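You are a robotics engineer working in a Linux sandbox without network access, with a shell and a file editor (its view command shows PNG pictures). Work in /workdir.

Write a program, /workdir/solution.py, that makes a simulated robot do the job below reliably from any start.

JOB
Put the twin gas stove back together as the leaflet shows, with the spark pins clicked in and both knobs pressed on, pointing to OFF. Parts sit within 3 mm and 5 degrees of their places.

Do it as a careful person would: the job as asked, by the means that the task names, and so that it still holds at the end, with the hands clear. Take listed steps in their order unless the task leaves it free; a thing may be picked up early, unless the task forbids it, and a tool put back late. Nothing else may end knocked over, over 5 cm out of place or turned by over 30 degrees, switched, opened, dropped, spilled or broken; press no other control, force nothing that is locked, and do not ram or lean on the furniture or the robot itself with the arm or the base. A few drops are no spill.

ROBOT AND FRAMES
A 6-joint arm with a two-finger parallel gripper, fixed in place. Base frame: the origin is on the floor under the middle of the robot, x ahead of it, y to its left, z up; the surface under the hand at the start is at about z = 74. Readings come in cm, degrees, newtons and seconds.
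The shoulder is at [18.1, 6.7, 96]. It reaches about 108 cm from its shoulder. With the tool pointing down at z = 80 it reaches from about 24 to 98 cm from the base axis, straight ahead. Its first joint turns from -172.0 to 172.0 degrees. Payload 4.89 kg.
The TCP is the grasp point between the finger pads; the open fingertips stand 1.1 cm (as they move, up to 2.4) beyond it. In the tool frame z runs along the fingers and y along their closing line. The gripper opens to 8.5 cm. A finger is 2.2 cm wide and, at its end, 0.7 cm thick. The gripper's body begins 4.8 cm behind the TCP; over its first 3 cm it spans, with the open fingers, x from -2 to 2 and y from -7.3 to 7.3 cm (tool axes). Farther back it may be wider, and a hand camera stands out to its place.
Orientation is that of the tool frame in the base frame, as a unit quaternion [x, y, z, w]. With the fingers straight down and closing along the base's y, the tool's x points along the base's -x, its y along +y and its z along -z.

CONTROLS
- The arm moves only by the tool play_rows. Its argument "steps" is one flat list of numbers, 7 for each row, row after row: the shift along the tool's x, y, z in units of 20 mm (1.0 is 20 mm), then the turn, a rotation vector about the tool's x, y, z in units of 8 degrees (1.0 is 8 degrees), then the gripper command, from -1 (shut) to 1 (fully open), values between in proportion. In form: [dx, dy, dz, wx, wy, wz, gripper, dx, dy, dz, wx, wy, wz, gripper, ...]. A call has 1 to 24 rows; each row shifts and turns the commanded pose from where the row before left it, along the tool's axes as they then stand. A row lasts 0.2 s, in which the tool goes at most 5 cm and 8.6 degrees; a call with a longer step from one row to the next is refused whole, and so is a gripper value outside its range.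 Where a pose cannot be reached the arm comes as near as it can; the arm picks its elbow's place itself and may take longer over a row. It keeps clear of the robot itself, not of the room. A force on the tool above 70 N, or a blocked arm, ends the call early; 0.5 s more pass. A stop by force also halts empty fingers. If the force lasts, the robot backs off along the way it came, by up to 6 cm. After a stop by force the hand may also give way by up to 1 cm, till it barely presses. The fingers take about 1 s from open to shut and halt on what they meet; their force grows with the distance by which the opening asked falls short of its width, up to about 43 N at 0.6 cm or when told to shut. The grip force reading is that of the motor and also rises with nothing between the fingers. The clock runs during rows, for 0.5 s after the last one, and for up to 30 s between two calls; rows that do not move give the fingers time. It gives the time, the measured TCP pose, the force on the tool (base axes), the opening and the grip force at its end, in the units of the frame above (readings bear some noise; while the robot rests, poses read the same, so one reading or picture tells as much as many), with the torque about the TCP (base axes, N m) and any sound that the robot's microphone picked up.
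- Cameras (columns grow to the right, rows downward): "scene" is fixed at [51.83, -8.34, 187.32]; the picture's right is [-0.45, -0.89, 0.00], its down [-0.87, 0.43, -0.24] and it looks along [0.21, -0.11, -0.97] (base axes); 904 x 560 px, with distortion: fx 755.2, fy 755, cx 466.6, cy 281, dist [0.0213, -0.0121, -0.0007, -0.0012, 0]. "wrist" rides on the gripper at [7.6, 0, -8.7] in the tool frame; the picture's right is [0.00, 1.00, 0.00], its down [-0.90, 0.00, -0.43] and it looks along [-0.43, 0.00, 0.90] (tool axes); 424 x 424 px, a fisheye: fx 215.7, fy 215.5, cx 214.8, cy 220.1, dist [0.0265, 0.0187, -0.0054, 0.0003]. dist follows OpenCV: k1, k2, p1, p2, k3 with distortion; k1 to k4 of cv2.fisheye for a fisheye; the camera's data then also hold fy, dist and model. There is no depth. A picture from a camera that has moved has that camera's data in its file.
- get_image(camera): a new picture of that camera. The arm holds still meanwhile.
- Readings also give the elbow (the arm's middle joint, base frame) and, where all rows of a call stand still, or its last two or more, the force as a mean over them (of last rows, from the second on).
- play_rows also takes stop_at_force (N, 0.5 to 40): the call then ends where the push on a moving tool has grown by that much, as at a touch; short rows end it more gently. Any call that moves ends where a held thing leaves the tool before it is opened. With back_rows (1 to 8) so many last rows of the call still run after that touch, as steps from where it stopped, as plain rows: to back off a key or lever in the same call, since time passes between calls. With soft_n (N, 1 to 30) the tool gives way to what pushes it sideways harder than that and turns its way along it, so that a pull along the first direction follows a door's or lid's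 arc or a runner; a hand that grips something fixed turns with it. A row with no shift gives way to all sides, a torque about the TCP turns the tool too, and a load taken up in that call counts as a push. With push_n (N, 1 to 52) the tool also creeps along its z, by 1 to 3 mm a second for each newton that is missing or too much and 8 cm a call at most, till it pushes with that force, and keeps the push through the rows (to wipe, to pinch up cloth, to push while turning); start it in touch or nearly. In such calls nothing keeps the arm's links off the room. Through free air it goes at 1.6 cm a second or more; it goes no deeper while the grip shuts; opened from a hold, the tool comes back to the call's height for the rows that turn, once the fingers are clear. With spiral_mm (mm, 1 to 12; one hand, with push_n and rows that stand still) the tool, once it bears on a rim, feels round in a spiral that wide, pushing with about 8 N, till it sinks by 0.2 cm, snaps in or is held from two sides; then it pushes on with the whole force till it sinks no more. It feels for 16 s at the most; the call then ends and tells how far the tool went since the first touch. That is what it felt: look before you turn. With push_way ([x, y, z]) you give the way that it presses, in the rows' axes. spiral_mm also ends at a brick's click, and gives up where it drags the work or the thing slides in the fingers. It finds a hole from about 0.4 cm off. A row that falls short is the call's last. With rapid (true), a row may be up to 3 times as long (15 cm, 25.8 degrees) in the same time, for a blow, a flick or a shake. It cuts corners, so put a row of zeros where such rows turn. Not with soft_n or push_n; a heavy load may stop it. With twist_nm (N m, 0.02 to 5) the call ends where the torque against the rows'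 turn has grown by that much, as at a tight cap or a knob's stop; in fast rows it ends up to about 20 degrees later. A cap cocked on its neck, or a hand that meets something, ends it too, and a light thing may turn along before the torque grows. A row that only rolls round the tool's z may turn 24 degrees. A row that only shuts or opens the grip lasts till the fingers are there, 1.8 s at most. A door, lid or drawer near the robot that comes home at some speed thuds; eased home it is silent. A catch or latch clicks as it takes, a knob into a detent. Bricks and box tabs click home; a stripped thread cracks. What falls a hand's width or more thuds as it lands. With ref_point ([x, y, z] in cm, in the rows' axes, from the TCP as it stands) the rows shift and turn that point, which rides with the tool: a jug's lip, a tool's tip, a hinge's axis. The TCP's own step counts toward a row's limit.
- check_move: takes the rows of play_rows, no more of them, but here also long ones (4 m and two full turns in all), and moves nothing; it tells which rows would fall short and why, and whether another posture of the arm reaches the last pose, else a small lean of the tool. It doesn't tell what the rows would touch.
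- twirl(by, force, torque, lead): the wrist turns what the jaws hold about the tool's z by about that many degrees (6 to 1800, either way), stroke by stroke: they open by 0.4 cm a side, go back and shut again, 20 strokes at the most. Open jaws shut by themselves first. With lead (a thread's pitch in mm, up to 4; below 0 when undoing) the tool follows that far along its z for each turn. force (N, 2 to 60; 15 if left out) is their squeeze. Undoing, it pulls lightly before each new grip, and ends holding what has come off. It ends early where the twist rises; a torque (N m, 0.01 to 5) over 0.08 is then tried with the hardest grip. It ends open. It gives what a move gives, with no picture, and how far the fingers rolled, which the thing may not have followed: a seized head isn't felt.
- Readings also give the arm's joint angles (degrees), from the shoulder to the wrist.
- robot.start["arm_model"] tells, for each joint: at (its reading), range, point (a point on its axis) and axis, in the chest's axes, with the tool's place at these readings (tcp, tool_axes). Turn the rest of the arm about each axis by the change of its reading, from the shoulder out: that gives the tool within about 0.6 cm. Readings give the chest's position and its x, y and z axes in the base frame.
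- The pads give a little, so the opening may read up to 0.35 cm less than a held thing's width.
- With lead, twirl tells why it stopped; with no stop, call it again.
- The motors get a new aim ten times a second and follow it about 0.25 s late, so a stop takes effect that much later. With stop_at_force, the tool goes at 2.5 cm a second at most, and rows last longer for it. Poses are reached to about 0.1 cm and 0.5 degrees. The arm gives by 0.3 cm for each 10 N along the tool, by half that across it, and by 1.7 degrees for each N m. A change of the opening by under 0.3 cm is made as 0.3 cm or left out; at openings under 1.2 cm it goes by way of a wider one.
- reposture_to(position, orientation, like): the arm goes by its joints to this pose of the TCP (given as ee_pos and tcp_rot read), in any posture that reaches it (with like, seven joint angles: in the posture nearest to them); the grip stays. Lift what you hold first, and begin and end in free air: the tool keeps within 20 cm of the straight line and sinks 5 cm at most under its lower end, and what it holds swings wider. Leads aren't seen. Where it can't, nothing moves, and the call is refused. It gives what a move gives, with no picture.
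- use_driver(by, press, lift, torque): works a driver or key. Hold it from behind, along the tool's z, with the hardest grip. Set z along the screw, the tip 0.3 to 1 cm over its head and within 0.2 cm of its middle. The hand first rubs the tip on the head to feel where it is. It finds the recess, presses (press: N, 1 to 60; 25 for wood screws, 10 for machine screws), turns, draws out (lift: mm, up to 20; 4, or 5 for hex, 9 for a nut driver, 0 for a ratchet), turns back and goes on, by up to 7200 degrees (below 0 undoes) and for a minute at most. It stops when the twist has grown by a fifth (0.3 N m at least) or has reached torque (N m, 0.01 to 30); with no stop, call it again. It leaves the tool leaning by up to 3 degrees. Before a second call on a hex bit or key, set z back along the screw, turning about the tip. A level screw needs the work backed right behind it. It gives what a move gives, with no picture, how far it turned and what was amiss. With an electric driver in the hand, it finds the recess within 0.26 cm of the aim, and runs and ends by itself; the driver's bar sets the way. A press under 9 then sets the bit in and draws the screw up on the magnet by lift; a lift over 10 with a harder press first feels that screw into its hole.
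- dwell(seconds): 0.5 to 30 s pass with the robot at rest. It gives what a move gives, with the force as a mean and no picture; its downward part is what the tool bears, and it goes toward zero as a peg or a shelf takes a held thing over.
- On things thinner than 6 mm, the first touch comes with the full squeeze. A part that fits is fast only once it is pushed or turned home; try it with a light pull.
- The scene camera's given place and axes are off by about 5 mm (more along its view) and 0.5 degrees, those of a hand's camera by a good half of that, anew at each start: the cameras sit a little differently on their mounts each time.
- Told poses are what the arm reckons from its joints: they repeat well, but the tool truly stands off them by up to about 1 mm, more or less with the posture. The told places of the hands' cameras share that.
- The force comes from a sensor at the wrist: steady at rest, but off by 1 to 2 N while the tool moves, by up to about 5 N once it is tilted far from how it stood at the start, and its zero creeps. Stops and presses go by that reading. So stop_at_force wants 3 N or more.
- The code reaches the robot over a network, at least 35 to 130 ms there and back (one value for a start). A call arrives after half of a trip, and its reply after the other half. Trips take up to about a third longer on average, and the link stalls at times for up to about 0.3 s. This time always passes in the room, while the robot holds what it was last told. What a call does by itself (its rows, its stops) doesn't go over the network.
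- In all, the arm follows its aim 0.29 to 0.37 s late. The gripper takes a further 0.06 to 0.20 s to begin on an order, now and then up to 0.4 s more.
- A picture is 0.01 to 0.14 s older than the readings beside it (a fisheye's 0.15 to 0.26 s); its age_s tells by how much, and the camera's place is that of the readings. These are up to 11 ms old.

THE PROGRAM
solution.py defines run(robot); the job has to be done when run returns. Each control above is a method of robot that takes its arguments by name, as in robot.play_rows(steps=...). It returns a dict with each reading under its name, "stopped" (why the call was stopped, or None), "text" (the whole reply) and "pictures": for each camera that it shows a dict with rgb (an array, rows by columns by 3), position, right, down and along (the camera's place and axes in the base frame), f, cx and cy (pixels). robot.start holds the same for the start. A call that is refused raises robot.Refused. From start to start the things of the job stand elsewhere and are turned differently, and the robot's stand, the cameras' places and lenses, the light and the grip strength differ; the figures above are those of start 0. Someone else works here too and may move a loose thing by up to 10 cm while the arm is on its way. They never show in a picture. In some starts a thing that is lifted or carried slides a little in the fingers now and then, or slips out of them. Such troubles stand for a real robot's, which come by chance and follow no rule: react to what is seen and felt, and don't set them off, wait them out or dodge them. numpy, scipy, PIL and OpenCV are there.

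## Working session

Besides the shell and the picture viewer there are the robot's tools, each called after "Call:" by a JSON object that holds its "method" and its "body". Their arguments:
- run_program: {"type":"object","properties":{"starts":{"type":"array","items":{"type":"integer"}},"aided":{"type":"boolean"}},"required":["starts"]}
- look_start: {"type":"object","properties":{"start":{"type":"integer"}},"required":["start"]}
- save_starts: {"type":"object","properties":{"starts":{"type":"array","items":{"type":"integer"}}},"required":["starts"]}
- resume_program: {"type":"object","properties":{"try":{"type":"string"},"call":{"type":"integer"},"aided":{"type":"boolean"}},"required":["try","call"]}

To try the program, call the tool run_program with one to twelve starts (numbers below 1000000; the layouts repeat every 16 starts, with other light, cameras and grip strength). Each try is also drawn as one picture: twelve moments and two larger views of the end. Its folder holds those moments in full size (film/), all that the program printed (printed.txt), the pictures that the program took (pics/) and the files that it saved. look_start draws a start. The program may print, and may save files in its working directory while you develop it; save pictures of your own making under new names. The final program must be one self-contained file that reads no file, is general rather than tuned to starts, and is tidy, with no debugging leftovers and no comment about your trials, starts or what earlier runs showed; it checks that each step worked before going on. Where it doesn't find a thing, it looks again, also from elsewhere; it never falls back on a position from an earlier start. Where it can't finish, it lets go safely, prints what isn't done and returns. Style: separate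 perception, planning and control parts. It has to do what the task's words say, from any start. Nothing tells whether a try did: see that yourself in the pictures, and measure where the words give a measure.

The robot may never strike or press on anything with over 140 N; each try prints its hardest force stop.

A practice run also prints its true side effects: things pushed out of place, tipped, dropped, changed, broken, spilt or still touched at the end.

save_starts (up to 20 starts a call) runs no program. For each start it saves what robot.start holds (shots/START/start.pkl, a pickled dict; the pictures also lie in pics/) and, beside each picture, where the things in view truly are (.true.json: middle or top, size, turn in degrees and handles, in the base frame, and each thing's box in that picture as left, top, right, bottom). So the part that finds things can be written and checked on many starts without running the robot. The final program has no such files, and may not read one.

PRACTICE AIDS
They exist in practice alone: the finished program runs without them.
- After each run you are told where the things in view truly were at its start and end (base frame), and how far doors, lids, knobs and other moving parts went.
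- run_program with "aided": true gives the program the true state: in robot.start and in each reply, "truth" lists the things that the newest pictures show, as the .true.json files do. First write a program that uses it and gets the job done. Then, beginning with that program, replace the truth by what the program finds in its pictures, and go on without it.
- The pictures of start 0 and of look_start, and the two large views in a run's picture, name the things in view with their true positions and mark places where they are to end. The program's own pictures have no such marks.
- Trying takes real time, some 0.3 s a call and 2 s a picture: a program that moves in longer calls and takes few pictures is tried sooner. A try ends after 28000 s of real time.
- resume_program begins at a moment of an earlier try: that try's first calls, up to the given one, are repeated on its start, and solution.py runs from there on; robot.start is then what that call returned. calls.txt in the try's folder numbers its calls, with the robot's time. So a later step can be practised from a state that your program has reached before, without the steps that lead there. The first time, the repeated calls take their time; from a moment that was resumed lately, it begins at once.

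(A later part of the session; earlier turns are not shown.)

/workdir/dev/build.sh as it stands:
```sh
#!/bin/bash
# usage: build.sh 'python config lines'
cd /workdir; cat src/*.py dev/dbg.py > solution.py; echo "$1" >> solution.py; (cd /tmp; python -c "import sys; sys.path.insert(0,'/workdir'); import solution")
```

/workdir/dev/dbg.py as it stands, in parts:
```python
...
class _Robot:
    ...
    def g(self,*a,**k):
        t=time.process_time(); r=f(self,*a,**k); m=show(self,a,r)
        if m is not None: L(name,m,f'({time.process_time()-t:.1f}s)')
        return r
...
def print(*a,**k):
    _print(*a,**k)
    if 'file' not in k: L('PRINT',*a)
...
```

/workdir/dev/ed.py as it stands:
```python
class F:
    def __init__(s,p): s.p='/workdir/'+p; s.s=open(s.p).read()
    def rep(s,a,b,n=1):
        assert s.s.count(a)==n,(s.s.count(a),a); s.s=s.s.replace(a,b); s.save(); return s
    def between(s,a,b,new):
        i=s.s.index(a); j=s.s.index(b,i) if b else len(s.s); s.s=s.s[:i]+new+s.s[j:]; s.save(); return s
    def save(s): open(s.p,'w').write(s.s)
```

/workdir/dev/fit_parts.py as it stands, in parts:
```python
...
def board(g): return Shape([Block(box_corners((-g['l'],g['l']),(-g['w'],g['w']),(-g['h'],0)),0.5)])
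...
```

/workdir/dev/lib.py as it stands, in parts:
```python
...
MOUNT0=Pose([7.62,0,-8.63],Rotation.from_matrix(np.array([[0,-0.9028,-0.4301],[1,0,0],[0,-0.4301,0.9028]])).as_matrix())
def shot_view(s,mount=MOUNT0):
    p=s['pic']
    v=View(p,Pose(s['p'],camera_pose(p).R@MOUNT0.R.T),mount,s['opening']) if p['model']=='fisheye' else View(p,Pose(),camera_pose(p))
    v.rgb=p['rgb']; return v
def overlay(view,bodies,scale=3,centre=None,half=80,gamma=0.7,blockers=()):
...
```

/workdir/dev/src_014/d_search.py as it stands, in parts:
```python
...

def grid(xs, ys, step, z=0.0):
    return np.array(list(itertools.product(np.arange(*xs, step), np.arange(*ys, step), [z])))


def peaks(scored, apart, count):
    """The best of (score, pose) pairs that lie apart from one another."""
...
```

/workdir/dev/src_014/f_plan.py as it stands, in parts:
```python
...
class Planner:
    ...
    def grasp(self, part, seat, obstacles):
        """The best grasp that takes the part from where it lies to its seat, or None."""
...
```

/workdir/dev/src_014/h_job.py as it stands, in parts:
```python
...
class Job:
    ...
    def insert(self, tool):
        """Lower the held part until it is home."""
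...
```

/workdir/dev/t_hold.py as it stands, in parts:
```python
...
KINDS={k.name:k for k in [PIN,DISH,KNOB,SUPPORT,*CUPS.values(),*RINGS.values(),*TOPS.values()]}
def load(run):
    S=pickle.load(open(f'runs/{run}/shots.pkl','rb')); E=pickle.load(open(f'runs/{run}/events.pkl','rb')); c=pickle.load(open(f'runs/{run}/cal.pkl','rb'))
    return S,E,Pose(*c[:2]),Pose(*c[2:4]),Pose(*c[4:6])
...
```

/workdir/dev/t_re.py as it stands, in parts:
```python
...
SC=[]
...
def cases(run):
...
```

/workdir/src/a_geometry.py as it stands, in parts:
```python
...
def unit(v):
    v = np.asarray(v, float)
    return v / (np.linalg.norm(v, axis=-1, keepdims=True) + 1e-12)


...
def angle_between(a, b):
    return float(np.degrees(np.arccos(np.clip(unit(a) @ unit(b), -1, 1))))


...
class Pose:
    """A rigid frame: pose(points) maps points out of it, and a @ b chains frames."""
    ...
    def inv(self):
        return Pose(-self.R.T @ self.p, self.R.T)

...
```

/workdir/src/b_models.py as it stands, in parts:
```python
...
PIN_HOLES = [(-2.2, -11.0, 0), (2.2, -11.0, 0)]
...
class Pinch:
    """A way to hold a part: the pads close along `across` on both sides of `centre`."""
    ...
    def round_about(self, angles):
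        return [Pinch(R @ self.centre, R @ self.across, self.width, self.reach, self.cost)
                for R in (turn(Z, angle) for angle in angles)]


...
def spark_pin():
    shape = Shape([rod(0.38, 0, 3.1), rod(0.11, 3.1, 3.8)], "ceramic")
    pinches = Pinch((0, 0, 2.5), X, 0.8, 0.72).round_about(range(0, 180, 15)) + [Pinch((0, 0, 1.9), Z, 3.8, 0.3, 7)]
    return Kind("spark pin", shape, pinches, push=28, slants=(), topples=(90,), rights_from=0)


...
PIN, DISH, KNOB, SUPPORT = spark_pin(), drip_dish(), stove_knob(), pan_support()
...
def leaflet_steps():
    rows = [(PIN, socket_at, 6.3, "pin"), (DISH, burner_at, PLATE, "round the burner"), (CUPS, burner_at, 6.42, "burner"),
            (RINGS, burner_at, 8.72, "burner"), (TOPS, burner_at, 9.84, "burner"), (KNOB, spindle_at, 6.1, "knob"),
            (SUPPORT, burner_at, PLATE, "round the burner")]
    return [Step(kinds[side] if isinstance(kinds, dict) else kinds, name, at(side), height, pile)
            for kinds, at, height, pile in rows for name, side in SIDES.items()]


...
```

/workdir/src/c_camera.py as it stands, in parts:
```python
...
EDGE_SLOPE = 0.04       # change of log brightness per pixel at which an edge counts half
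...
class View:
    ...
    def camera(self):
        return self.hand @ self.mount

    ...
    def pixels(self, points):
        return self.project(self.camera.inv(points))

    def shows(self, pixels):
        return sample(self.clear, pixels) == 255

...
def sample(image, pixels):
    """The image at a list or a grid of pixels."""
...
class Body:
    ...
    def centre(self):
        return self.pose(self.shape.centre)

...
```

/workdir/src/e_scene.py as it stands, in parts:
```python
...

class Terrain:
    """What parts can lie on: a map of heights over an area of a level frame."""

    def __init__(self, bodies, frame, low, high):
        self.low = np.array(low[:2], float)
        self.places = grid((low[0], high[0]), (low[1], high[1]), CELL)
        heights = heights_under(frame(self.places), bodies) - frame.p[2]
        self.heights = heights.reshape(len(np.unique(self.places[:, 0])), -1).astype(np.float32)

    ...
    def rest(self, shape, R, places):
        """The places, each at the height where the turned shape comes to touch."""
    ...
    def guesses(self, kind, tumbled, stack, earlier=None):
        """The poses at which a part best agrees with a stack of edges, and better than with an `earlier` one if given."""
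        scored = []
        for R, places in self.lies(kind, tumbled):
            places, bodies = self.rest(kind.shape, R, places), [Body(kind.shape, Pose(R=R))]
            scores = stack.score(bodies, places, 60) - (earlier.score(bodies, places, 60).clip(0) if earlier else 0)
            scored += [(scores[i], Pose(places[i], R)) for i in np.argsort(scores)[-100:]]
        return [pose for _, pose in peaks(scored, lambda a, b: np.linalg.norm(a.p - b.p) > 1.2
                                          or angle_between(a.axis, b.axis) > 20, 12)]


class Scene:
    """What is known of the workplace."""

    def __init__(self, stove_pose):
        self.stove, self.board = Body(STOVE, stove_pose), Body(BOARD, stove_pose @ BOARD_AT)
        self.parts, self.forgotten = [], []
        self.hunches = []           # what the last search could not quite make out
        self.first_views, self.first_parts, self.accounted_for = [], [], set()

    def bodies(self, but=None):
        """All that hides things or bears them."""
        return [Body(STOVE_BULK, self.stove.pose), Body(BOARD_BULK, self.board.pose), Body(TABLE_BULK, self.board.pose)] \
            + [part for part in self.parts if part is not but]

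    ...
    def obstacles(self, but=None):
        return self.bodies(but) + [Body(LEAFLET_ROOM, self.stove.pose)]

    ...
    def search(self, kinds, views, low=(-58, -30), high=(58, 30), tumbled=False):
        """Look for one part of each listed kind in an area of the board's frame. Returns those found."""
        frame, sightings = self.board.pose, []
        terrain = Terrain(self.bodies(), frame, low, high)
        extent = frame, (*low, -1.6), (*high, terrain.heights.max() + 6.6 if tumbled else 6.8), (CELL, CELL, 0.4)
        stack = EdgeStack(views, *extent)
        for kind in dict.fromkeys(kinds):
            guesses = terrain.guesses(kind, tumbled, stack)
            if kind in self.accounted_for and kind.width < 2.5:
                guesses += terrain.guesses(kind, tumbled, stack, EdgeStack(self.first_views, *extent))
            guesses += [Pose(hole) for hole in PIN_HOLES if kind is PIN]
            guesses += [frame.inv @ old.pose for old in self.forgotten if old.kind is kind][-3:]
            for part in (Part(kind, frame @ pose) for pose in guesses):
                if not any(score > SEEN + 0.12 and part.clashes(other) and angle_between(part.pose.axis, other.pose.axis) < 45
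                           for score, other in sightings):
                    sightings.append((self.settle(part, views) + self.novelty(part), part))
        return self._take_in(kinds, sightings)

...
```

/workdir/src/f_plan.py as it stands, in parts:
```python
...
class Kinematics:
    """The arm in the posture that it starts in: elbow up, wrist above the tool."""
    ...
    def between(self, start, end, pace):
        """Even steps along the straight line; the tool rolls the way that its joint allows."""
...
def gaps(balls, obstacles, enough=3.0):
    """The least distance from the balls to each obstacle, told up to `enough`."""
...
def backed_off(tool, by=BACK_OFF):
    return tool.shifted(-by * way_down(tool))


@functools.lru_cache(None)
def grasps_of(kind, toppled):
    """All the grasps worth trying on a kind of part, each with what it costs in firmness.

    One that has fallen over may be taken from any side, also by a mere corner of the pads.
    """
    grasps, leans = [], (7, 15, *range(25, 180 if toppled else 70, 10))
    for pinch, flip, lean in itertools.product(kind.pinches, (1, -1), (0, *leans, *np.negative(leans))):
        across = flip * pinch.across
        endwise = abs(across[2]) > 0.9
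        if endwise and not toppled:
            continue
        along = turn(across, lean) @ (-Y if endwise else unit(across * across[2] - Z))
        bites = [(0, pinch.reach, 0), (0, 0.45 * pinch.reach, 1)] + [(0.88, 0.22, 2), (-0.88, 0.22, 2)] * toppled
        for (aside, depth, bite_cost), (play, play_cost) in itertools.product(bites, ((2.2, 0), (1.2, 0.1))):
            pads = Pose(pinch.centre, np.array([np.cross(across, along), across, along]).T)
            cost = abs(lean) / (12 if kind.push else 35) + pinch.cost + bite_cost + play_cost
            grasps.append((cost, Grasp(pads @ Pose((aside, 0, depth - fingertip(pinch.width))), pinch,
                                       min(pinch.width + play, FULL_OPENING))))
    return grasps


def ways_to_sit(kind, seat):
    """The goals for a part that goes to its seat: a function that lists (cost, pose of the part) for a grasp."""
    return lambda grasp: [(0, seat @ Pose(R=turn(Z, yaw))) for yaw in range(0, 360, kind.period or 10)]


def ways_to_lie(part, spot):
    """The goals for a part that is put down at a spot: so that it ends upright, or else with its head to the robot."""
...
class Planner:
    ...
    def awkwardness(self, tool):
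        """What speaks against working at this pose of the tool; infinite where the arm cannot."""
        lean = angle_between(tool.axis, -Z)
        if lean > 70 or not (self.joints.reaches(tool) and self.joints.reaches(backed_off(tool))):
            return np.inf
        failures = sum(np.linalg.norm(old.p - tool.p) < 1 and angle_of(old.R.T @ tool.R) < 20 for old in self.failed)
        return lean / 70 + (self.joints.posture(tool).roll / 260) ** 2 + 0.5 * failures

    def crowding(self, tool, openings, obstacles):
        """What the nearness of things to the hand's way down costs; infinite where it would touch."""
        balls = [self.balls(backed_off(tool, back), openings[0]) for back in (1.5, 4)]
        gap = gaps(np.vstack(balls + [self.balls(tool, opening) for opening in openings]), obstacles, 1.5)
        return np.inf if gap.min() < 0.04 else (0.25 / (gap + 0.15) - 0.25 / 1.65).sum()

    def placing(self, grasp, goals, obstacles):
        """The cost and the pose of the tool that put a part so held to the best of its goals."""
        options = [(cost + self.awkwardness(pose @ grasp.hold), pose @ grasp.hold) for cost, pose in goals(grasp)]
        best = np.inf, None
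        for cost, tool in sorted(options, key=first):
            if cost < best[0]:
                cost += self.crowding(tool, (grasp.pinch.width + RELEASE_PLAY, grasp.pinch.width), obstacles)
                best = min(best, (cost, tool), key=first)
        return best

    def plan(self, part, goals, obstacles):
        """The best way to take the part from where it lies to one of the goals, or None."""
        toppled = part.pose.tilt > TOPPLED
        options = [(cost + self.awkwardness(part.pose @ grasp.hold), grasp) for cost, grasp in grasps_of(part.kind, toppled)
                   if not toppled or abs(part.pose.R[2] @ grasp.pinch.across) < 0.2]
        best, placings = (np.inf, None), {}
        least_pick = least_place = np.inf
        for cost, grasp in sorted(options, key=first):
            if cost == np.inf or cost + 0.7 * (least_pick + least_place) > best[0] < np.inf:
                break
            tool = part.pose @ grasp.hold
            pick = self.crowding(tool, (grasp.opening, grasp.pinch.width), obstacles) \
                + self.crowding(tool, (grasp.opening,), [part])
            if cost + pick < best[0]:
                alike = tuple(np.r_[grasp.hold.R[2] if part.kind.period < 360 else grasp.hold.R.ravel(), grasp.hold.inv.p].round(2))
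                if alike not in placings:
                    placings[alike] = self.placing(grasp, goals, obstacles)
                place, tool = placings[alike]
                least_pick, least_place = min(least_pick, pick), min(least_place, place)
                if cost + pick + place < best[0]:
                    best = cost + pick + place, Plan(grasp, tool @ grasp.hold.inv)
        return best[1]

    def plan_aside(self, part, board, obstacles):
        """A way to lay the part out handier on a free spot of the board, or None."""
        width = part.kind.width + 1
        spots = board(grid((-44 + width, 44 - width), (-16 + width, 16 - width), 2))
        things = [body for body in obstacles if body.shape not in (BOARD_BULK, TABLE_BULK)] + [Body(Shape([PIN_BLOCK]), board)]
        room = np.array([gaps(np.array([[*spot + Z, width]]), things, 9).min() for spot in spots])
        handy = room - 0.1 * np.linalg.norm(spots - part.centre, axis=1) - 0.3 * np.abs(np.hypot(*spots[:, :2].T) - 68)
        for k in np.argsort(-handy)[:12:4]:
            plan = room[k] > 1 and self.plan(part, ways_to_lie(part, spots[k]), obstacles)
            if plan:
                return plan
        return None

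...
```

```bash
cd /workdir; cat dev/t_hold.py | head -8; cat dev/mont.py; cat > dev/t_see.py <<'E'
import sys; sys.path.insert(0,'/workdir/dev')
from t_hold import *
rows=[]
for arg in sys.argv[1:]:
    run,i,n,c=arg.split(':'); S,E,M,ST,BD=load(run); c=np.array(eval(c)); print(run,BD.inv(c))
    rows+= [overlay(shot_view(s,M),[],3,c,45) for s in S[int(i)-int(n):int(i)]]
rm='v/a.png'; im=np.vstack([np.hstack(rows[k:k+4]) for k in range(0,len(rows),4)]); cv2.imwrite(rm,im[...,::-1])
E
rm -f v/a.png; python dev/t_see.py 019_start48:22:4:85.7,-22.8,82.8 019_start49:22:4:67.3,-22.6,77.0 019_start45:41:4:68.0,-32.3,82.8 2>&1 | tail -4; python - <<'E'
import pickle
for r in (45,48,49):
    print([(e[2],e[3]) for e in pickle.load(open(f'/workdir/runs/019_start{r}/events.pkl','rb')) if e[0]=='search'][:8]) if 0 else None
E
```

```text
import sys; sys.path.insert(0,'/workdir/dev')
from lib import *
KINDS={k.name:k for k in [PIN,DISH,KNOB,SUPPORT,*CUPS.values(),*RINGS.values(),*TOPS.values()]}
def load(run):
    S=pickle.load(open(f'runs/{run}/shots.pkl','rb')); E=pickle.load(open(f'runs/{run}/events.pkl','rb')); c=pickle.load(open(f'runs/{run}/cal.pkl','rb'))
    return S,E,Pose(*c[:2]),Pose(*c[2:4]),Pose(*c[4:6])
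if __name__=='__main__':
    ims=[]
import sys,pickle,cv2,numpy as np
def mont(ims,cols,scale=1.0,out='v/m.png',labels=None):
    ims=[cv2.resize(np.ascontiguousarray(i),None,fx=scale,fy=scale,interpolation=cv2.INTER_CUBIC) for i in ims]
    if labels:
        for i,l in zip(ims,labels): cv2.putText(i,str(l),(4,16),0,0.55,(255,255,0),1,cv2.LINE_AA)
    h=max(i.shape[0] for i in ims); w=max(i.shape[1] for i in ims)
    rows=-(-len(ims)//cols); M=np.zeros((rows*h,cols*w,3),np.uint8)
    for k,i in enumerate(ims): M[k//cols*h:k//cols*h+i.shape[0],k%cols*w:k%cols*w+i.shape[1]]=i
    cv2.imwrite(out,M[...,::-1])
if __name__=='__main__':
    S=pickle.load(open(sys.argv[1],'rb')); idx=eval(sys.argv[2]); cols=int(sys.argv[3]); sc=float(sys.argv[4])
    mont([S[i]['pic']['rgb'] for i in idx],cols,sc,sys.argv[5] if len(sys.argv)>5 else 'v/m.png',[f"{i} {S[i]['tag']}" for i in idx])
019_start48 [-7.46  3.29  7.65]
019_start49 [-4.62 -4.86  1.87]
019_start45 [ 6.66 12.38  7.55]
```

View /workdir/v/a.png

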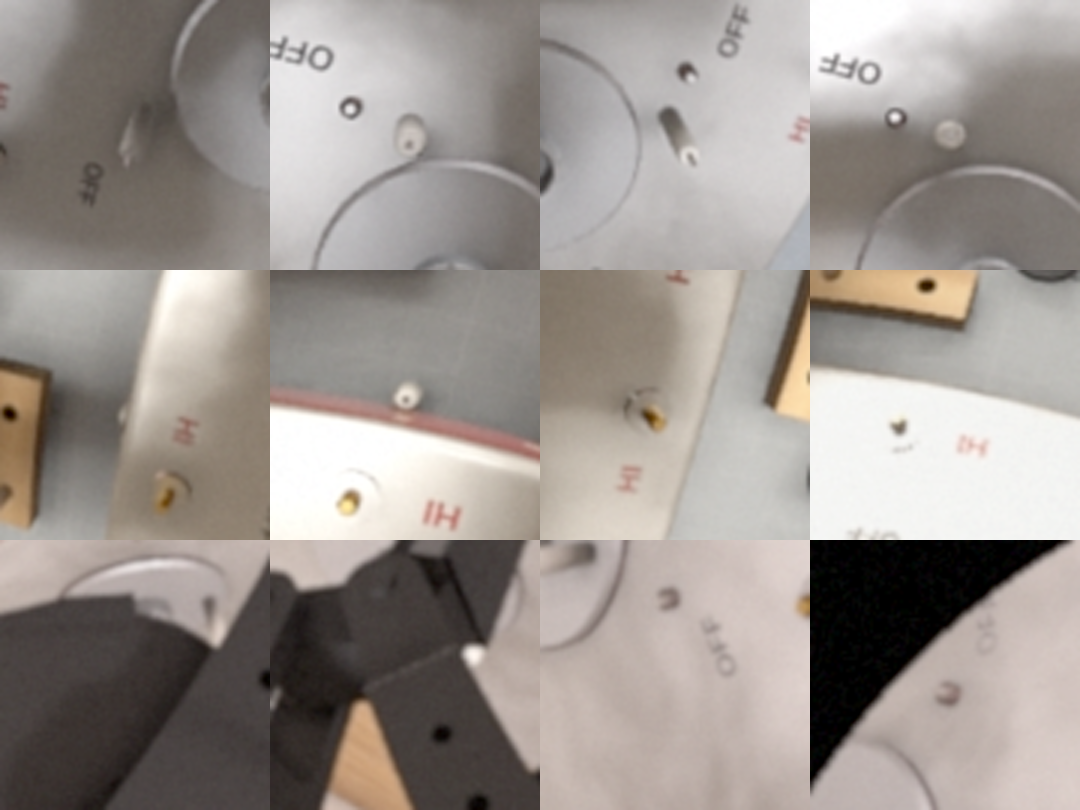

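```bash
cd /workdir; cat > dev/t_bar.py <<'E'
import sys; sys.path.insert(0,'/workdir/dev')
from t_re import *
def bars(views,feet,mode):
    scores=np.zeros(feet.shape[:2]); counts=np.full(feet.shape[:2],2.0)
    for view in views:
        sight=unit(feet+2*Z-view.camera.p); aside=unit(np.cross(sight,Z)); near=np.minimum(25/np.linalg.norm(feet-view.camera.p,axis=2),1)**2
        for level in (0.8,1.5,2.2,2.9):
            px=[view.pixels(feet+level*Z+k*aside) for k in (-0.62,-0.18,0.18,0.62)]
            a,b,c,d=(sample(view.tones,p) for p in px)
            if mode==0: con=np.linalg.norm(b-a,axis=2)*np.linalg.norm(c-d,axis=2)
            else: con=((b-a)*(c-d)).sum(2).clip(0)
            w=view.shows(px[1])*near
            scores+=w*con/(con+0.06**2); counts+=w
    return scores/counts
for run in sys.argv[1].split(','):
    seen=collections.Counter()
    for e,sc,V,T in cases(run):
        T=[t for t in T if t['name']=='spark pin' and t['tilt']<20 and np.linalg.norm(sc.board.pose.inv(np.array(t['centre']))[:2]-[0,-11],ord=np.inf)>2.5]
        if not T: continue
        key=(len(V)>6); seen[key]+=1
        if seen[key]>3: continue
        low,high=e[4][:2] if e[4] else ((-58,-30),(58,30)); fr=sc.board.pose; t0=time.time()
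        te=Terrain(sc.bodies(),fr,low,high); feet=fr(te.rest(PIN.shape,np.eye(3),te.places)).reshape(*te.heights.shape,3); line=''
        for mode in (0,1):
          s=bars(V,feet,mode); s0=bars(sc.first_views,feet,mode)
          for ss in (s,s-s0):
            ss=ss.ravel(); P=peaks([(ss[i],feet.reshape(-1,3)[i]) for i in np.argsort(ss)[-3000:]],lambda a,b:np.linalg.norm(a-b)>1.2,60)
            for t in T:
                r=[k for k,(v,p) in enumerate(P) if np.linalg.norm(p+1.9*Z-t['centre'])<.6]; line+=f" r{r[0] if r else '--'}"
          line+=' |'
        print(run[-10:],e[2],len(V),fr.inv(np.array(T[0]['centre'])).round(0),line,f'{time.time()-t0:.0f}s',flush=True)
E
(python dev/t_bar.py 018_start45,019_start45,018_start50 > /tmp/a.txt 2>&1 & python dev/t_bar.py 019_start48,019_start49 > /tmp/b.txt 2>&1; wait; cat /tmp/a.txt /tmp/b.txt)
```

```text
18_start45 22 4 [-3. -9.  2.]  r0 r-- | r1 r1 | 2s
18_start45 36 12 [-3. -9.  2.]  r0 r12 | r6 r9 | 16s
18_start45 40 4 [-3. -9.  2.]  r-- r1 | r0 r0 | 2s
18_start45 44 4 [-3. -9.  2.]  r0 r0 | r0 r0 | 2s
18_start45 69 12 [-3. -9.  2.]  r0 r1 | r15 r7 | 18s
18_start45 86 12 [-3. -9.  2.]  r0 r0 | r3 r1 | 15s
19_start45 36 4 [8. 5. 8.]  r0 r0 | r0 r0 | 2s
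19_start45 48 12 [8. 5. 8.]  r1 r0 | r0 r0 | 12s
19_start45 52 4 [8. 5. 8.]  r0 r0 | r0 r0 | 2s
19_start45 64 12 [8. 5. 8.]  r0 r0 | r-- r0 | 13s
19_start45 68 4 [8. 5. 8.]  r-- r-- | r-- r-- | 3s
19_start45 88 12 [8. 5. 8.]  r16 r0 | r16 r1 | 15s
18_start50 22 4 [-10.  11.   8.]  r0 r-- | r-- r1 | 2s
18_start50 30 4 [ 3. -8.  2.]  r0 r0 | r0 r0 | 2s
18_start50 34 4 [ 3. -8.  2.]  r2 r0 | r0 r0 | 2s
19_start48 22 4 [-7.  3.  8.]  r1 r0 | r4 r3 | 2s
19_start48 36 12 [-7.  3.  8.]  r4 r3 | r4 r1 | 17s
19_start48 40 4 [-7.  3.  8.]  r-- r-- | r-- r-- | 2s
19_start48 44 4 [-7.  3.  8.]  r-- r-- | r-- r-- | 2s
19_start48 56 12 [-7.  3.  8.]  r12 r2 | r10 r4 | 19s
19_start48 80 12 [-7.  3.  8.]  r45 r0 | r35 r0 | 14s
19_start49 22 4 [-5. -5.  2.]  r-- r-- | r24 r-- | 2s
19_start49 36 12 [-5. -5.  2.]  r-- r-- | r-- r-- | 15s
19_start49 40 4 [-5. -5.  2.]  r-- r-- | r-- r-- | 3s
19_start49 44 4 [-5. -5.  2.]  r-- r-- | r-- r-- | 2s
19_start49 64 12 [-5. -5.  2.]  r-- r-- | r-- r-- | 18s
19_start49 84 12 [-5. -5.  2.]  r-- r-- | r-- r14 | 11s
```

```bash
cd /workdir; python - <<'E'
import sys; sys.path.insert(0,'dev')
from ed import F
F('src/d_search.py').rep('''def grid(xs''','''def pin_flanks(views, feet):
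    """For a grid of places, from 0 to 1: how clearly the views show both flanks of a pin standing there."""
    scores, counts = np.zeros(feet.shape[:2]), np.full(feet.shape[:2], 2.0)
    for view in views:
        sight = feet - view.camera.p
        aside, nearness = unit(np.cross(sight, Z)), np.minimum(25 / np.linalg.norm(sight, axis=2), 1) ** 2
        for height in (0.8, 1.5, 2.2, 2.9):
            pixels = [view.pixels(feet + height * Z + offset * aside) for offset in (-0.62, -0.18, 0.18, 0.62)]
            left, near_left, near_right, right = (sample(view.tones, at) for at in pixels)
            contrast = ((near_left - left) * (near_right - right)).sum(2).clip(0)
            weights = view.shows(pixels[1]) * nearness
            scores += weights * contrast / (contrast + (1.5 * EDGE_SLOPE) ** 2)
            counts += weights
    return scores / counts


def grid(xs''')
f=F('src/e_scene.py')
f.rep('''        self.low = np.array(low[:2], float)
        self.places''','''        self.frame, self.low = frame, np.array(low[:2], float)
        self.places''')
f.between('''        return [pose for _, pose in peaks(scored, lambda a, b: np.linalg.norm(a.p - b.p) > 1.2''','class Scene:','''        return best_poses(scored)

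    def standing_pins(self, views, earlier):
        """The poses at which the views best show a standing pin that the earlier ones do not."""
        feet = np.c_[self.places[:, :2], self.heights.ravel()]
        spread = self.frame(feet).reshape(*self.heights.shape, 3)
        scores = (pin_flanks(views, spread) - pin_flanks(earlier, spread)).ravel()
        return best_poses([(scores[i], Pose(feet[i])) for i in np.argsort(scores)[-1000:]])


''')
f.rep('''class Terrain:''','''def best_poses(scored):
    apart = peaks(scored, lambda a, b: np.linalg.norm(a.p - b.p) > 1.2 or angle_between(a.axis, b.axis) > 20, 12)
    return [pose for _, pose in apart]


class Terrain:''')
f.rep('''            guesses += [Pose(hole) for hole in PIN_HOLES if kind is PIN]
''','''            if kind is PIN:
                guesses += [Pose(hole) for hole in PIN_HOLES] + (terrain.standing_pins(views, self.first_views) if tumbled else [])
''')
F('src/b_models.py').rep('''    pinches = Pinch((0, 0, 2.5), X, 0.8, 0.72).round_about(range(0, 180, 15)) + [Pinch((0, 0, 1.9), Z, 3.8, 0.3, 7)]
''','''    pinches = Pinch((0, 0, 2.5), X, 0.8, 0.72).round_about(range(0, 180, 15))
    pinches += [Pinch((0, 0, 0.7), X, 0.8, 0.72, 4), Pinch((0, 0, 1.9), Z, 3.8, 0.3, 7)]
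''')
f=F('src/f_plan.py')
f.rep('def grasps_of(kind, toppled):','def grasps_of(kind, anyhow):')
f.rep('    One that has fallen over may be taken from any side, also by a mere corner of the pads.','    Taken `anyhow`, it may be held from any side, also by a mere corner of the pads.')
f.rep('180 if toppled else 70','180 if anyhow else 70').rep('if endwise and not toppled:','if endwise and not anyhow:').rep('(-0.88, 0.22, 2)] * toppled','(-0.88, 0.22, 2)] * anyhow')
f.rep('def plan(self, part, goals, obstacles):','def plan(self, part, goals, obstacles, anyhow=False):')
f.rep('''for cost, grasp in grasps_of(part.kind, toppled)
                   if not''','''for cost, grasp in grasps_of(part.kind, anyhow or toppled)
                   if not''')
f.rep('self.plan(part, ways_to_lie(part, spots[k]), obstacles)','self.plan(part, ways_to_lie(part, spots[k]), obstacles, anyhow=True)')
E
cat > dev/t_pl2.py <<'E'
import sys; sys.path.insert(0,'/workdir/dev')
from t_re import *
J=Kinematics(pickle.load(open('shots/5/start.pkl','rb')))
def show(pl,p,g):
    if not g: return 'NONE'
    t=p.pose@g.grasp.hold; return f"pinch {g.grasp.pinch.centre} w {g.grasp.pinch.width} lean {180-g.grasp.hold.tilt:.0f} tool {180-t.tilt:.0f} goal tilt {g.goal.tilt:.0f} tool {180-(g.goal@g.grasp.hold).tilt:.0f}"
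for run in sys.argv[1].split(','):
    for e,sc,V,T in itertools.islice(cases(run),int(sys.argv[2])):
        t0=time.time(); F=sc.search([KINDS[n] for n in e[1]],V,*e[4][:2],tumbled=True); pl=Planner(J,MOUNT0); print(run,[(t['name'],sc.board.pose.inv(np.array(t['centre'])).round(1),t['tilt']) for t in T],f'{time.time()-t0:.0f}s')
        for p in F:
            t0=time.time(); st=[s for s in leaflet_steps() if s.kind is p.kind][0]; ob=sc.obstacles(but=p)
            print('  ',[round(s,2) for s,q in SC if q is p],sc.board.pose.inv(p.centre),f'{p.pose.tilt:.0f}',show(pl,p,pl.plan(p,ways_to_sit(p.kind,sc.stove.pose@st.seat),ob)),'| aside',show(pl,p,pl.plan_aside(p,sc.board.pose,ob)),f'{time.time()-t0:.0f}s',flush=True)
E
(python dev/t_pl2.py 019_start50,019_start48 2 > /tmp/a.txt 2>&1 & python dev/t_pl2.py 019_start49,018_start48 3 > /tmp/b.txt 2>&1; wait; cat /tmp/a.txt /tmp/b.txt)
```

```text
019_start50 [('spark pin', array([-11.5,  10.9,   6.7]), 90)] 10s
   [np.float64(0.74)] [-11.44  10.97   6.52] 90 NONE | aside NONE 8s
019_start50 [('spark pin', array([-11.5,  10.9,   6.7]), 90)] 11s
   [np.float64(0.8)] [-11.42  10.92   6.71] 91 NONE | aside NONE 6s
019_start48 [('spark pin', array([-7.5,  3.3,  7.6]), 0)] 14s
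   [np.float64(0.7)] [-7.52  3.18  7.65] 0 pinch [0.  0.  2.5] w 0.8 lean 7 tool 7 goal tilt 0 tool 7 | aside pinch [0.  0.  2.5] w 0.8 lean 0 tool 0 goal tilt 0 tool 0 2s
019_start48 [('spark pin', array([-7.5,  3.3,  7.6]), 0)] 38s
   [np.float64(0.69)] [-7.51  3.24  7.65] 0 pinch [0.  0.  2.5] w 0.8 lean 7 tool 7 goal tilt 0 tool 7 | aside pinch [0.  0.  2.5] w 0.8 lean 0 tool 0 goal tilt 0 tool 0 2s
019_start49 [('spark pin', array([-4.6, -4.9,  1.9]), 0)] 13s
019_start49 [('spark pin', array([-4.6, -4.9,  1.9]), 0)] 37s
019_start49 [('spark pin', array([-4.6, -4.9,  1.9]), 0)] 8s
018_start48 [('spark pin', array([ -2.2, -10.9,   1.8]), 0), ('spark pin', array([  2.2, -10.9,   1.8]), 0)] 10s
   [np.float64(0.67)] [ -2.24 -11.02   1.88] 0 pinch [0.  0.  2.5] w 0.8 lean 7 tool 7 goal tilt 0 tool 7 | aside pinch [0.  0.  2.5] w 0.8 lean 0 tool 0 goal tilt 0 tool 0 3s
   [np.float64(0.64)] [  2.17 -10.98   1.9 ] 0 pinch [0.  0.  2.5] w 0.8 lean 7 tool 7 goal tilt 0 tool 7 | aside pinch [0.  0.  2.5] w 0.8 lean 0 tool 0 goal tilt 0 tool 0 3s
018_start48 [('spark pin', array([ 6.7, -7.3,  0.3]), 90)] 14s
   [np.float64(0.77)] [ 6.61 -7.39  0.38] 90 NONE | aside NONE 12s
018_start48 [('spark pin', array([ 6.7, -7.3,  0.3]), 90)] 11s
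   [np.float64(0.8)] [ 6.6  -7.34  0.38] 90 NONE | aside NONE 14s
```

```bash
cd /workdir; cat > dev/t_pl3.py <<'E'
import sys; sys.path.insert(0,'/workdir/dev')
from t_re import *
J=Kinematics(pickle.load(open('shots/5/start.pkl','rb')))
run=sys.argv[1]; e,sc,V,T=next(itertools.islice(cases(run),int(sys.argv[2]),None))
p=sc.search([KINDS[n] for n in e[1]],V,*e[4][:2],tumbled=True)[0]; pl=Planner(J,MOUNT0); ob=sc.obstacles(but=p); B=sc.board.pose
print(B.inv(p.centre),B.R.T@p.pose.axis,[(o.kind.name,B.inv(o.centre).round(1)) for o in sc.parts if o is not p and np.linalg.norm(o.centre-p.centre)<9])
res=[]
for cost,g in grasps_of(p.kind,True):
    if abs(p.pose.R[2]@g.pinch.across)>.2: continue
    tool=p.pose@g.hold
    if pl.awkwardness(tool)==np.inf: continue
    balls=np.vstack([pl.balls(backed_off(tool,b),g.opening) for b in (1.5,4)]+[pl.balls(tool,o) for o in (g.opening,g.pinch.width)])
    gp=gaps(balls,ob+[p],1.5); own=gaps(np.vstack([pl.balls(backed_off(tool,b),g.opening) for b in (0,1.5,4)]),[p])[0]; gp[-1]=own
    res.append((gp.min(),int(gp.argmin()),g.pinch.centre[2],g.opening,round(180-tool.tilt),tool.inv(p.pose(g.pinch.centre))[0].round(2)))
for z in {r[2] for r in res}:
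    for r in sorted([r for r in res if r[2]==z],reverse=True)[:3]: print([round(float(x),2) for x in r])
cv2.imwrite('v/'+run[-2:]+'.png',np.hstack([overlay(v,[p],3,p.centre,45) for v in V])[...,::-1])
E
python dev/t_pl3.py 019_start50 1 & python dev/t_pl3.py 018_start48 1 > /tmp/b.txt; wait; cat /tmp/b.txt; rm -f v/a.png; python -c "
import cv2,numpy as np; cv2.imwrite('v/a.png',np.vstack([cv2.imread('v/50.png'),cv2.imread('v/48.png')]))"
```

```text
[-11.42  10.92   6.71] [-0.8   0.61 -0.02] [('spark pin', array([-10.5,  11.8,   8.2]))]
[-0.42, 0.0, 0.7, 2.0, 44.0, 0.88]
[-0.42, 0.0, 0.7, 2.0, 44.0, -0.88]
[-0.42, 0.0, 0.7, 3.0, 54.0, 0.88]
[0.02, 0.0, 1.9, 6.0, 1.0, 0.88]
[0.02, 0.0, 1.9, 6.0, 1.0, -0.88]
[0.02, 0.0, 1.9, 5.0, 1.0, 0.88]
[-0.07, 0.0, 2.5, 3.0, 4.0, 0.88]
[-0.07, 0.0, 2.5, 3.0, 4.0, -0.88]
[-0.07, 0.0, 2.5, 2.0, 4.0, 0.88]
[ 6.61 -7.39  0.38] [0.87 0.5  0.  ] [('stove knob', array([  6.8, -11.5,   1. ]))]
[-0.15, 7.0, 0.7, 2.0, 45.0, -0.88]
[-0.16, 7.0, 0.7, 2.0, 55.0, -0.88]
[-0.17, 7.0, 0.7, 2.0, 35.0, 0.88]
[-0.08, 1.0, 1.9, 5.0, 35.0, 0.88]
[-0.08, 1.0, 1.9, 5.0, 35.0, -0.88]
[-0.12, 7.0, 1.9, 5.0, 7.0, 0.88]
[-0.15, 7.0, 2.5, 2.0, 65.0, -0.88]
[-0.17, 0.0, 2.5, 2.0, 45.0, 0.88]
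[-0.17, 0.0, 2.5, 2.0, 45.0, -0.88]
```

View /workdir/v/a.png

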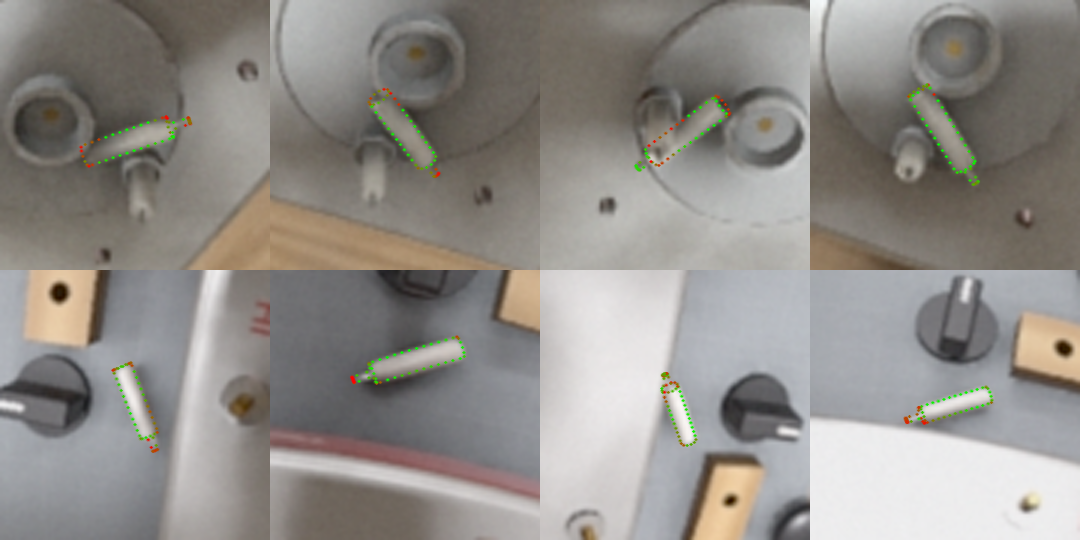

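```bash
cd /workdir; python - <<'E'
import sys; sys.path.insert(0,'dev')
from ed import F
f=F('src/f_plan.py')
f.between('    def crowding(self','    def placing(self','''    def crowding(self, tool, openings, obstacles, may_graze=False):
        """What the nearness of things to the hand's way down costs; infinite where it would hit them."""
        balls = [self.balls(backed_off(tool, back), openings[0]) for back in (1.5, 4)]
        gap = gaps(np.vstack(balls + [self.balls(tool, opening) for opening in openings]), obstacles, 1.5)
        if gap.min() < (-0.15 if may_graze else 0.04):
            return np.inf
        return (0.25 / (gap.clip(0) + 0.15) - 0.25 / 1.65 - 30 * gap.clip(None, 0)).sum()

''')
f.rep('self.crowding(tool, (grasp.opening, grasp.pinch.width), obstacles) \\','self.crowding(tool, (grasp.opening, grasp.pinch.width), obstacles, may_graze=anyhow) \\')
f.rep('''        for (aside, depth, bite_cost), (play, play_cost) in itertools.product(bites, ((2.2, 0), (1.2, 0.1))):''','''        plays = [(2.2, 0), (1.2, 0.1)] + [(0.7, 0.6)] * anyhow
        for (aside, depth, bite_cost), (play, play_cost) in itertools.product(bites, plays):''')
E
(python dev/t_pl2.py 019_start50 2 > /tmp/a.txt 2>&1 & python dev/t_pl2.py 018_start48 3 > /tmp/b.txt 2>&1; wait; cat /tmp/a.txt; tail -4 /tmp/b.txt); dev/build.sh 'DROPS=[("pin",1,11),("knob",1,11)]; ONLY=["pin","knob"]; ATTEMPTS=5; SEED=1'
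```

```text
019_start50 [('spark pin', array([-11.5,  10.9,   6.7]), 90)] 11s
   [np.float64(0.74)] [-11.44  10.97   6.52] 90 NONE | aside pinch [0.  0.  2.5] w 0.8 lean 95 tool 5 goal tilt 90 tool 5 6s
019_start50 [('spark pin', array([-11.5,  10.9,   6.7]), 90)] 12s
   [np.float64(0.8)] [-11.42  10.92   6.71] 91 NONE | aside pinch [0.  0.  2.5] w 0.8 lean 95 tool 4 goal tilt 91 tool 4 6s
018_start48 [('spark pin', array([ 6.7, -7.3,  0.3]), 90)] 15s
   [np.float64(0.77)] [ 6.61 -7.39  0.38] 90 NONE | aside pinch [0.  0.  0.7] w 0.8 lean 115 tool 25 goal tilt 90 tool 25 10s
018_start48 [('spark pin', array([ 6.7, -7.3,  0.3]), 90)] 11s
   [np.float64(0.8)] [ 6.6  -7.34  0.38] 90 NONE | aside pinch [0.  0.  2.5] w 0.8 lean 145 tool 55 goal tilt 90 tool 55 10s
```

Call:
{"method": "run_program", "body": {"starts": [51,52,54,56], "aided": true}}

```text
start 51: the program ran to its end; ended at 560 s after 216 calls; force stops 0; side effects: none; picture: runs/020_start51/film.png
truly, at the start (base frame, cm): drip dish middle [87.9, 24.1, 75.6], turned -141.0 degrees; large burner cup middle [81.7, 5.3, 76.5], turned -135.0 degrees; large flame ring middle [71.2, 11.5, 75.9], turned -175.0 degrees; large burner top middle [61.6, 4.0, 75.6], turned 158.0 degrees; pan support middle [100.1, 0.5, 78.2], turned -1.0 degrees; drip dish middle [30.3, -34.1, 75.7], turned -19.0 degrees; small burner cup middle [48.1, -30.4, 76.5], turned -135.0 degrees; small flame ring middle [51.7, -8.1, 75.9], turned -32.0 degrees; small burner top middle [45.3, -15.0, 75.9], turned -27.0 degrees; pan support middle [48.9, -45.4, 78.2], turned -135.0 degrees; spark pin middle [61.3, -5.9, 77.0], turned -135.0 degrees; stove knob middle [70.1, 2.2, 76.2], turned -45.0 degrees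; spark pin middle [58.2, -9.0, 77.0], turned -135.0 degrees; stove knob middle [44.8, -24.8, 76.2], turned 44.0 degrees; twin stove middle [71.4, -19.8, 78.7], turned -135.0 degrees; gas stove board middle [67.5, -15.2, 75.2], turned -135.0 degrees
truly, at the end (base frame, cm): drip dish middle [87.8, 24.1, 75.6], turned -141.0 degrees; large burner cup middle [81.7, 5.3, 76.5], turned -135.0 degrees; large flame ring middle [71.2, 11.5, 75.9], turned -175.0 degrees; large burner top middle [61.6, 4.0, 75.5], turned 157.0 degrees; pan support middle [100.1, 0.5, 78.2], turned -1.0 degrees; drip dish middle [30.3, -34.1, 75.7], turned -19.0 degrees; small burner cup middle [48.1, -30.4, 76.5], turned -135.0 degrees; small flame ring middle [51.7, -8.1, 75.9], turned -32.0 degrees; small burner top middle [45.3, -15.0, 75.9], turned -27.0 degrees; pan support middle [48.9, -45.4, 78.2], turned -135.0 degrees; spark pin middle [83.2, -16.1, 83.3], turned -121.0 degrees; stove knob middle [68.7, -11.1, 82.3], turned -135.0 degrees; spark pin middle [68.4, -30.9, 83.3], turned -145.0 degrees; stove knob middle [63.4, -16.4, 82.3], turned -135.0 degrees; twin stove middle [71.4, -19.8, 78.7], turned -135.0 degrees; gas stove board middle [67.5, -15.2, 75.2], turned -135.0 degrees
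spark pin on the left: the arm was stopped on its way (dev drop)
spark pin on the right: the arm was stopped on its way (dev drop)
stove knob on the left: the arm was stopped on its way (dev drop)
stove knob on the right: the stove knob is not between the fingers
stove knob on the right: the arm was stopped on its way (dev drop)
The stove is back together.
calls 216 pics 65 cpu 106

start 52: the program ran to its end; ended at 492 s after 200 calls; force stops 0; side effects: none; picture: runs/020_start52/film.png
truly, at the start (base frame, cm): drip dish middle [87.0, 14.9, 75.6], turned -57.0 degrees; large burner cup middle [78.1, -5.3, 76.5], turned -135.0 degrees; large flame ring middle [72.8, 1.3, 75.9], turned 142.0 degrees; large burner top middle [48.0, -17.9, 75.9], turned 40.0 degrees; pan support middle [102.0, -2.2, 78.1], turned -70.0 degrees; drip dish middle [29.4, -46.0, 75.7], turned -70.0 degrees; small burner cup middle [44.5, -41.0, 76.5], turned -135.0 degrees; small flame ring middle [36.6, -30.9, 75.9], turned -164.0 degrees; small burner top middle [45.6, -31.9, 75.9], turned -179.0 degrees; pan support middle [45.4, -56.0, 78.2], turned -135.0 degrees; stove knob middle [61.9, -4.3, 76.2], turned -114.0 degrees; stove knob middle [69.9, -7.5, 76.2], turned -81.0 degrees
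truly, at the end (base frame, cm): drip dish middle [87.0, 14.9, 75.6], turned -57.0 degrees; large burner cup middle [78.1, -5.3, 76.5], turned -135.0 degrees; large flame ring middle [72.8, 1.3, 75.9], turned 142.0 degrees; large burner top middle [48.0, -17.9, 75.9], turned 40.0 degrees; pan support middle [102.1, -2.2, 78.0], turned -69.0 degrees; drip dish middle [29.4, -46.0, 75.7], turned -70.0 degrees; small burner cup middle [44.5, -41.0, 76.5], turned -135.0 degrees; small flame ring middle [36.6, -30.9, 75.9], turned -164.0 degrees; small burner top middle [45.6, -31.9, 75.9], turned -179.0 degrees; pan support middle [45.4, -56.0, 78.2], turned -135.0 degrees; spark pin middle [79.7, -26.7, 83.3], turned -165.0 degrees; stove knob middle [59.8, -27.0, 82.3], turned -135.0 degrees; spark pin middle [64.9, -41.5, 83.3], turned -160.0 degrees; stove knob middle [65.2, -21.7, 82.3], turned -135.0 degrees; twin stove middle [67.9, -30.4, 78.7], turned -135.0 degrees; gas stove board middle [64.0, -25.8, 75.2], turned -135.0 degrees
spark pin on the left: the arm was stopped on its way (dev drop)
spark pin on the right: the arm was stopped on its way (dev drop)
stove knob on the left: the arm was stopped on its way (dev drop)
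stove knob on the right: the arm was stopped on its way (dev drop)
The stove is back together.
calls 200 pics 59 cpu 83

start 54: the program ran to its end; ended at 501 s after 199 calls; force stops 0; side effects: none; picture: runs/020_start54/film.png
truly, at the start (base frame, cm): drip dish middle [91.3, 28.0, 75.6], turned 124.0 degrees; large burner cup middle [85.2, 8.8, 76.5], turned -135.0 degrees; large flame ring middle [78.6, 18.5, 75.9], turned 139.0 degrees; large burner top middle [73.0, 10.9, 75.9], turned 70.0 degrees; pan support middle [110.1, 7.4, 77.9], turned 83.0 degrees; drip dish middle [38.5, -30.8, 75.7], turned -135.0 degrees; small burner cup middle [51.6, -26.9, 76.5], turned -135.0 degrees; small flame ring middle [51.1, -19.3, 75.9], turned 136.0 degrees; small burner top middle [49.2, -10.9, 75.9], turned 78.0 degrees; pan support middle [50.3, -43.0, 78.2], turned 51.0 degrees; stove knob middle [63.8, 2.7, 76.2], turned -29.0 degrees; stove knob middle [58.9, -0.8, 76.2], turned 144.0 degrees; twin stove middle [75.0, -16.3, 78.7], turned -135.0 degrees; gas stove board middle [71.1, -11.7, 75.2], turned -135.0 degrees
truly, at the end (base frame, cm): drip dish middle [91.3, 28.0, 75.6], turned 124.0 degrees; large burner cup middle [85.2, 8.8, 76.5], turned -135.0 degrees; large flame ring middle [78.6, 18.5, 75.9], turned 139.0 degrees; large burner top middle [73.0, 10.9, 75.9], turned 70.0 degrees; pan support middle [110.1, 7.4, 77.9], turned 83.0 degrees; drip dish middle [38.5, -30.8, 75.7], turned -135.0 degrees; small burner cup middle [51.6, -26.9, 76.5], turned -135.0 degrees; small flame ring middle [51.1, -19.3, 75.9], turned 136.0 degrees; small burner top middle [49.2, -10.9, 75.9], turned 78.0 degrees; pan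 support middle [50.3, -43.0, 78.2], turned 51.0 degrees; spark pin middle [86.8, -12.5, 83.3], turned -115.0 degrees; stove knob middle [72.3, -7.5, 82.3], turned -135.0 degrees; spark pin middle [71.9, -27.4, 83.3], turned -151.0 degrees; stove knob middle [66.9, -12.9, 82.3], turned -135.0 degrees; twin stove middle [75.0, -16.3, 78.7], turned -135.0 degrees; gas stove board middle [71.1, -11.7, 75.2], turned -135.0 degrees
spark pin on the left: the arm was stopped on its way (dev drop)
spark pin on the right: the arm was stopped on its way (dev drop)
stove knob on the left: the arm was stopped on its way (dev drop)
stove knob on the right: the arm was stopped on its way (dev drop)
The stove is back together.
calls 199 pics 59 cpu 97

start 56: the program ran to its end; ended at 830 s after 300 calls; force stops 0; side effects: none; picture: runs/020_start56/film.png
truly, at the start (base frame, cm): drip dish middle [84.1, 20.4, 75.7], turned 130.0 degrees; large burner cup middle [83.8, 5.0, 76.5], turned 45.0 degrees; large flame ring middle [75.3, 10.2, 75.9], turned -135.0 degrees; large burner top middle [68.7, 5.6, 75.9], turned 167.0 degrees; pan support middle [103.3, 4.4, 78.2], turned -57.0 degrees; drip dish middle [35.0, -34.3, 75.7], turned -135.0 degrees; small burner cup middle [48.1, -30.4, 76.5], turned -135.0 degrees; small flame ring middle [37.8, -22.0, 75.9], turned -112.0 degrees; small burner top middle [46.7, -18.5, 75.9], turned 12.0 degrees; pan support middle [44.7, -48.3, 78.2], turned -43.0 degrees; spark pin middle [61.3, -5.9, 77.0], turned -135.0 degrees; stove knob middle [65.9, -2.0, 76.2], turned -135.0 degrees; spark pin middle [58.2, -9.0, 77.0], turned -135.0 degrees; stove knob middle [50.6, -10.3, 76.2], turned 2.0 degrees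; twin stove middle [71.4, -19.8, 78.7], turned -135.0 degrees; gas stove board middle [67.5, -15.2, 75.2], turned -135.0 degrees
truly, at the end (base frame, cm): drip dish middle [84.1, 20.4, 75.7], turned 130.0 degrees; large burner cup middle [83.8, 5.0, 76.5], turned 45.0 degrees; large flame ring middle [75.3, 10.2, 75.9], turned -135.0 degrees; large burner top middle [68.7, 5.6, 75.9], turned 167.0 degrees; pan support middle [103.3, 4.4, 78.2], turned -57.0 degrees; drip dish middle [35.0, -34.3, 75.7], turned -135.0 degrees; small burner cup middle [48.1, -30.4, 76.5], turned -135.0 degrees; small flame ring middle [37.8, -22.0, 75.9], turned -112.0 degrees; small burner top middle [46.7, -18.5, 75.9], turned 12.0 degrees; pan support middle [44.8, -48.3, 78.2], turned -43.0 degrees; spark pin middle [68.4, -30.9, 83.3], turned 19.0 degrees; stove knob middle [68.7, -11.1, 82.3], turned -135.0 degrees; spark pin middle [83.2, -16.1, 83.3], turned -125.0 degrees; stove knob middle [63.4, -16.4, 82.3], turned -135.0 degrees; twin stove middle [71.4, -19.8, 78.7], turned -135.0 degrees; gas stove board middle [67.5, -15.2, 75.2], turned -135.0 degrees
spark pin on the left: the arm was stopped on its way (dev drop)
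spark pin on the left: the spark pin did not click
spark pin on the right: the fingers met something on their way to the spark pin
spark pin on the right: the fingers met something on their way to the spark pin
spark pin on the right: the fingers met something on their way to the spark pin
stove knob on the left: the arm was stopped on its way (dev drop)
stove knob on the right: the arm was stopped on its way (dev drop)
stove knob on the right: the stove knob is not between the fingers
The stove is back together.
calls 300 pics 86 cpu 161
```

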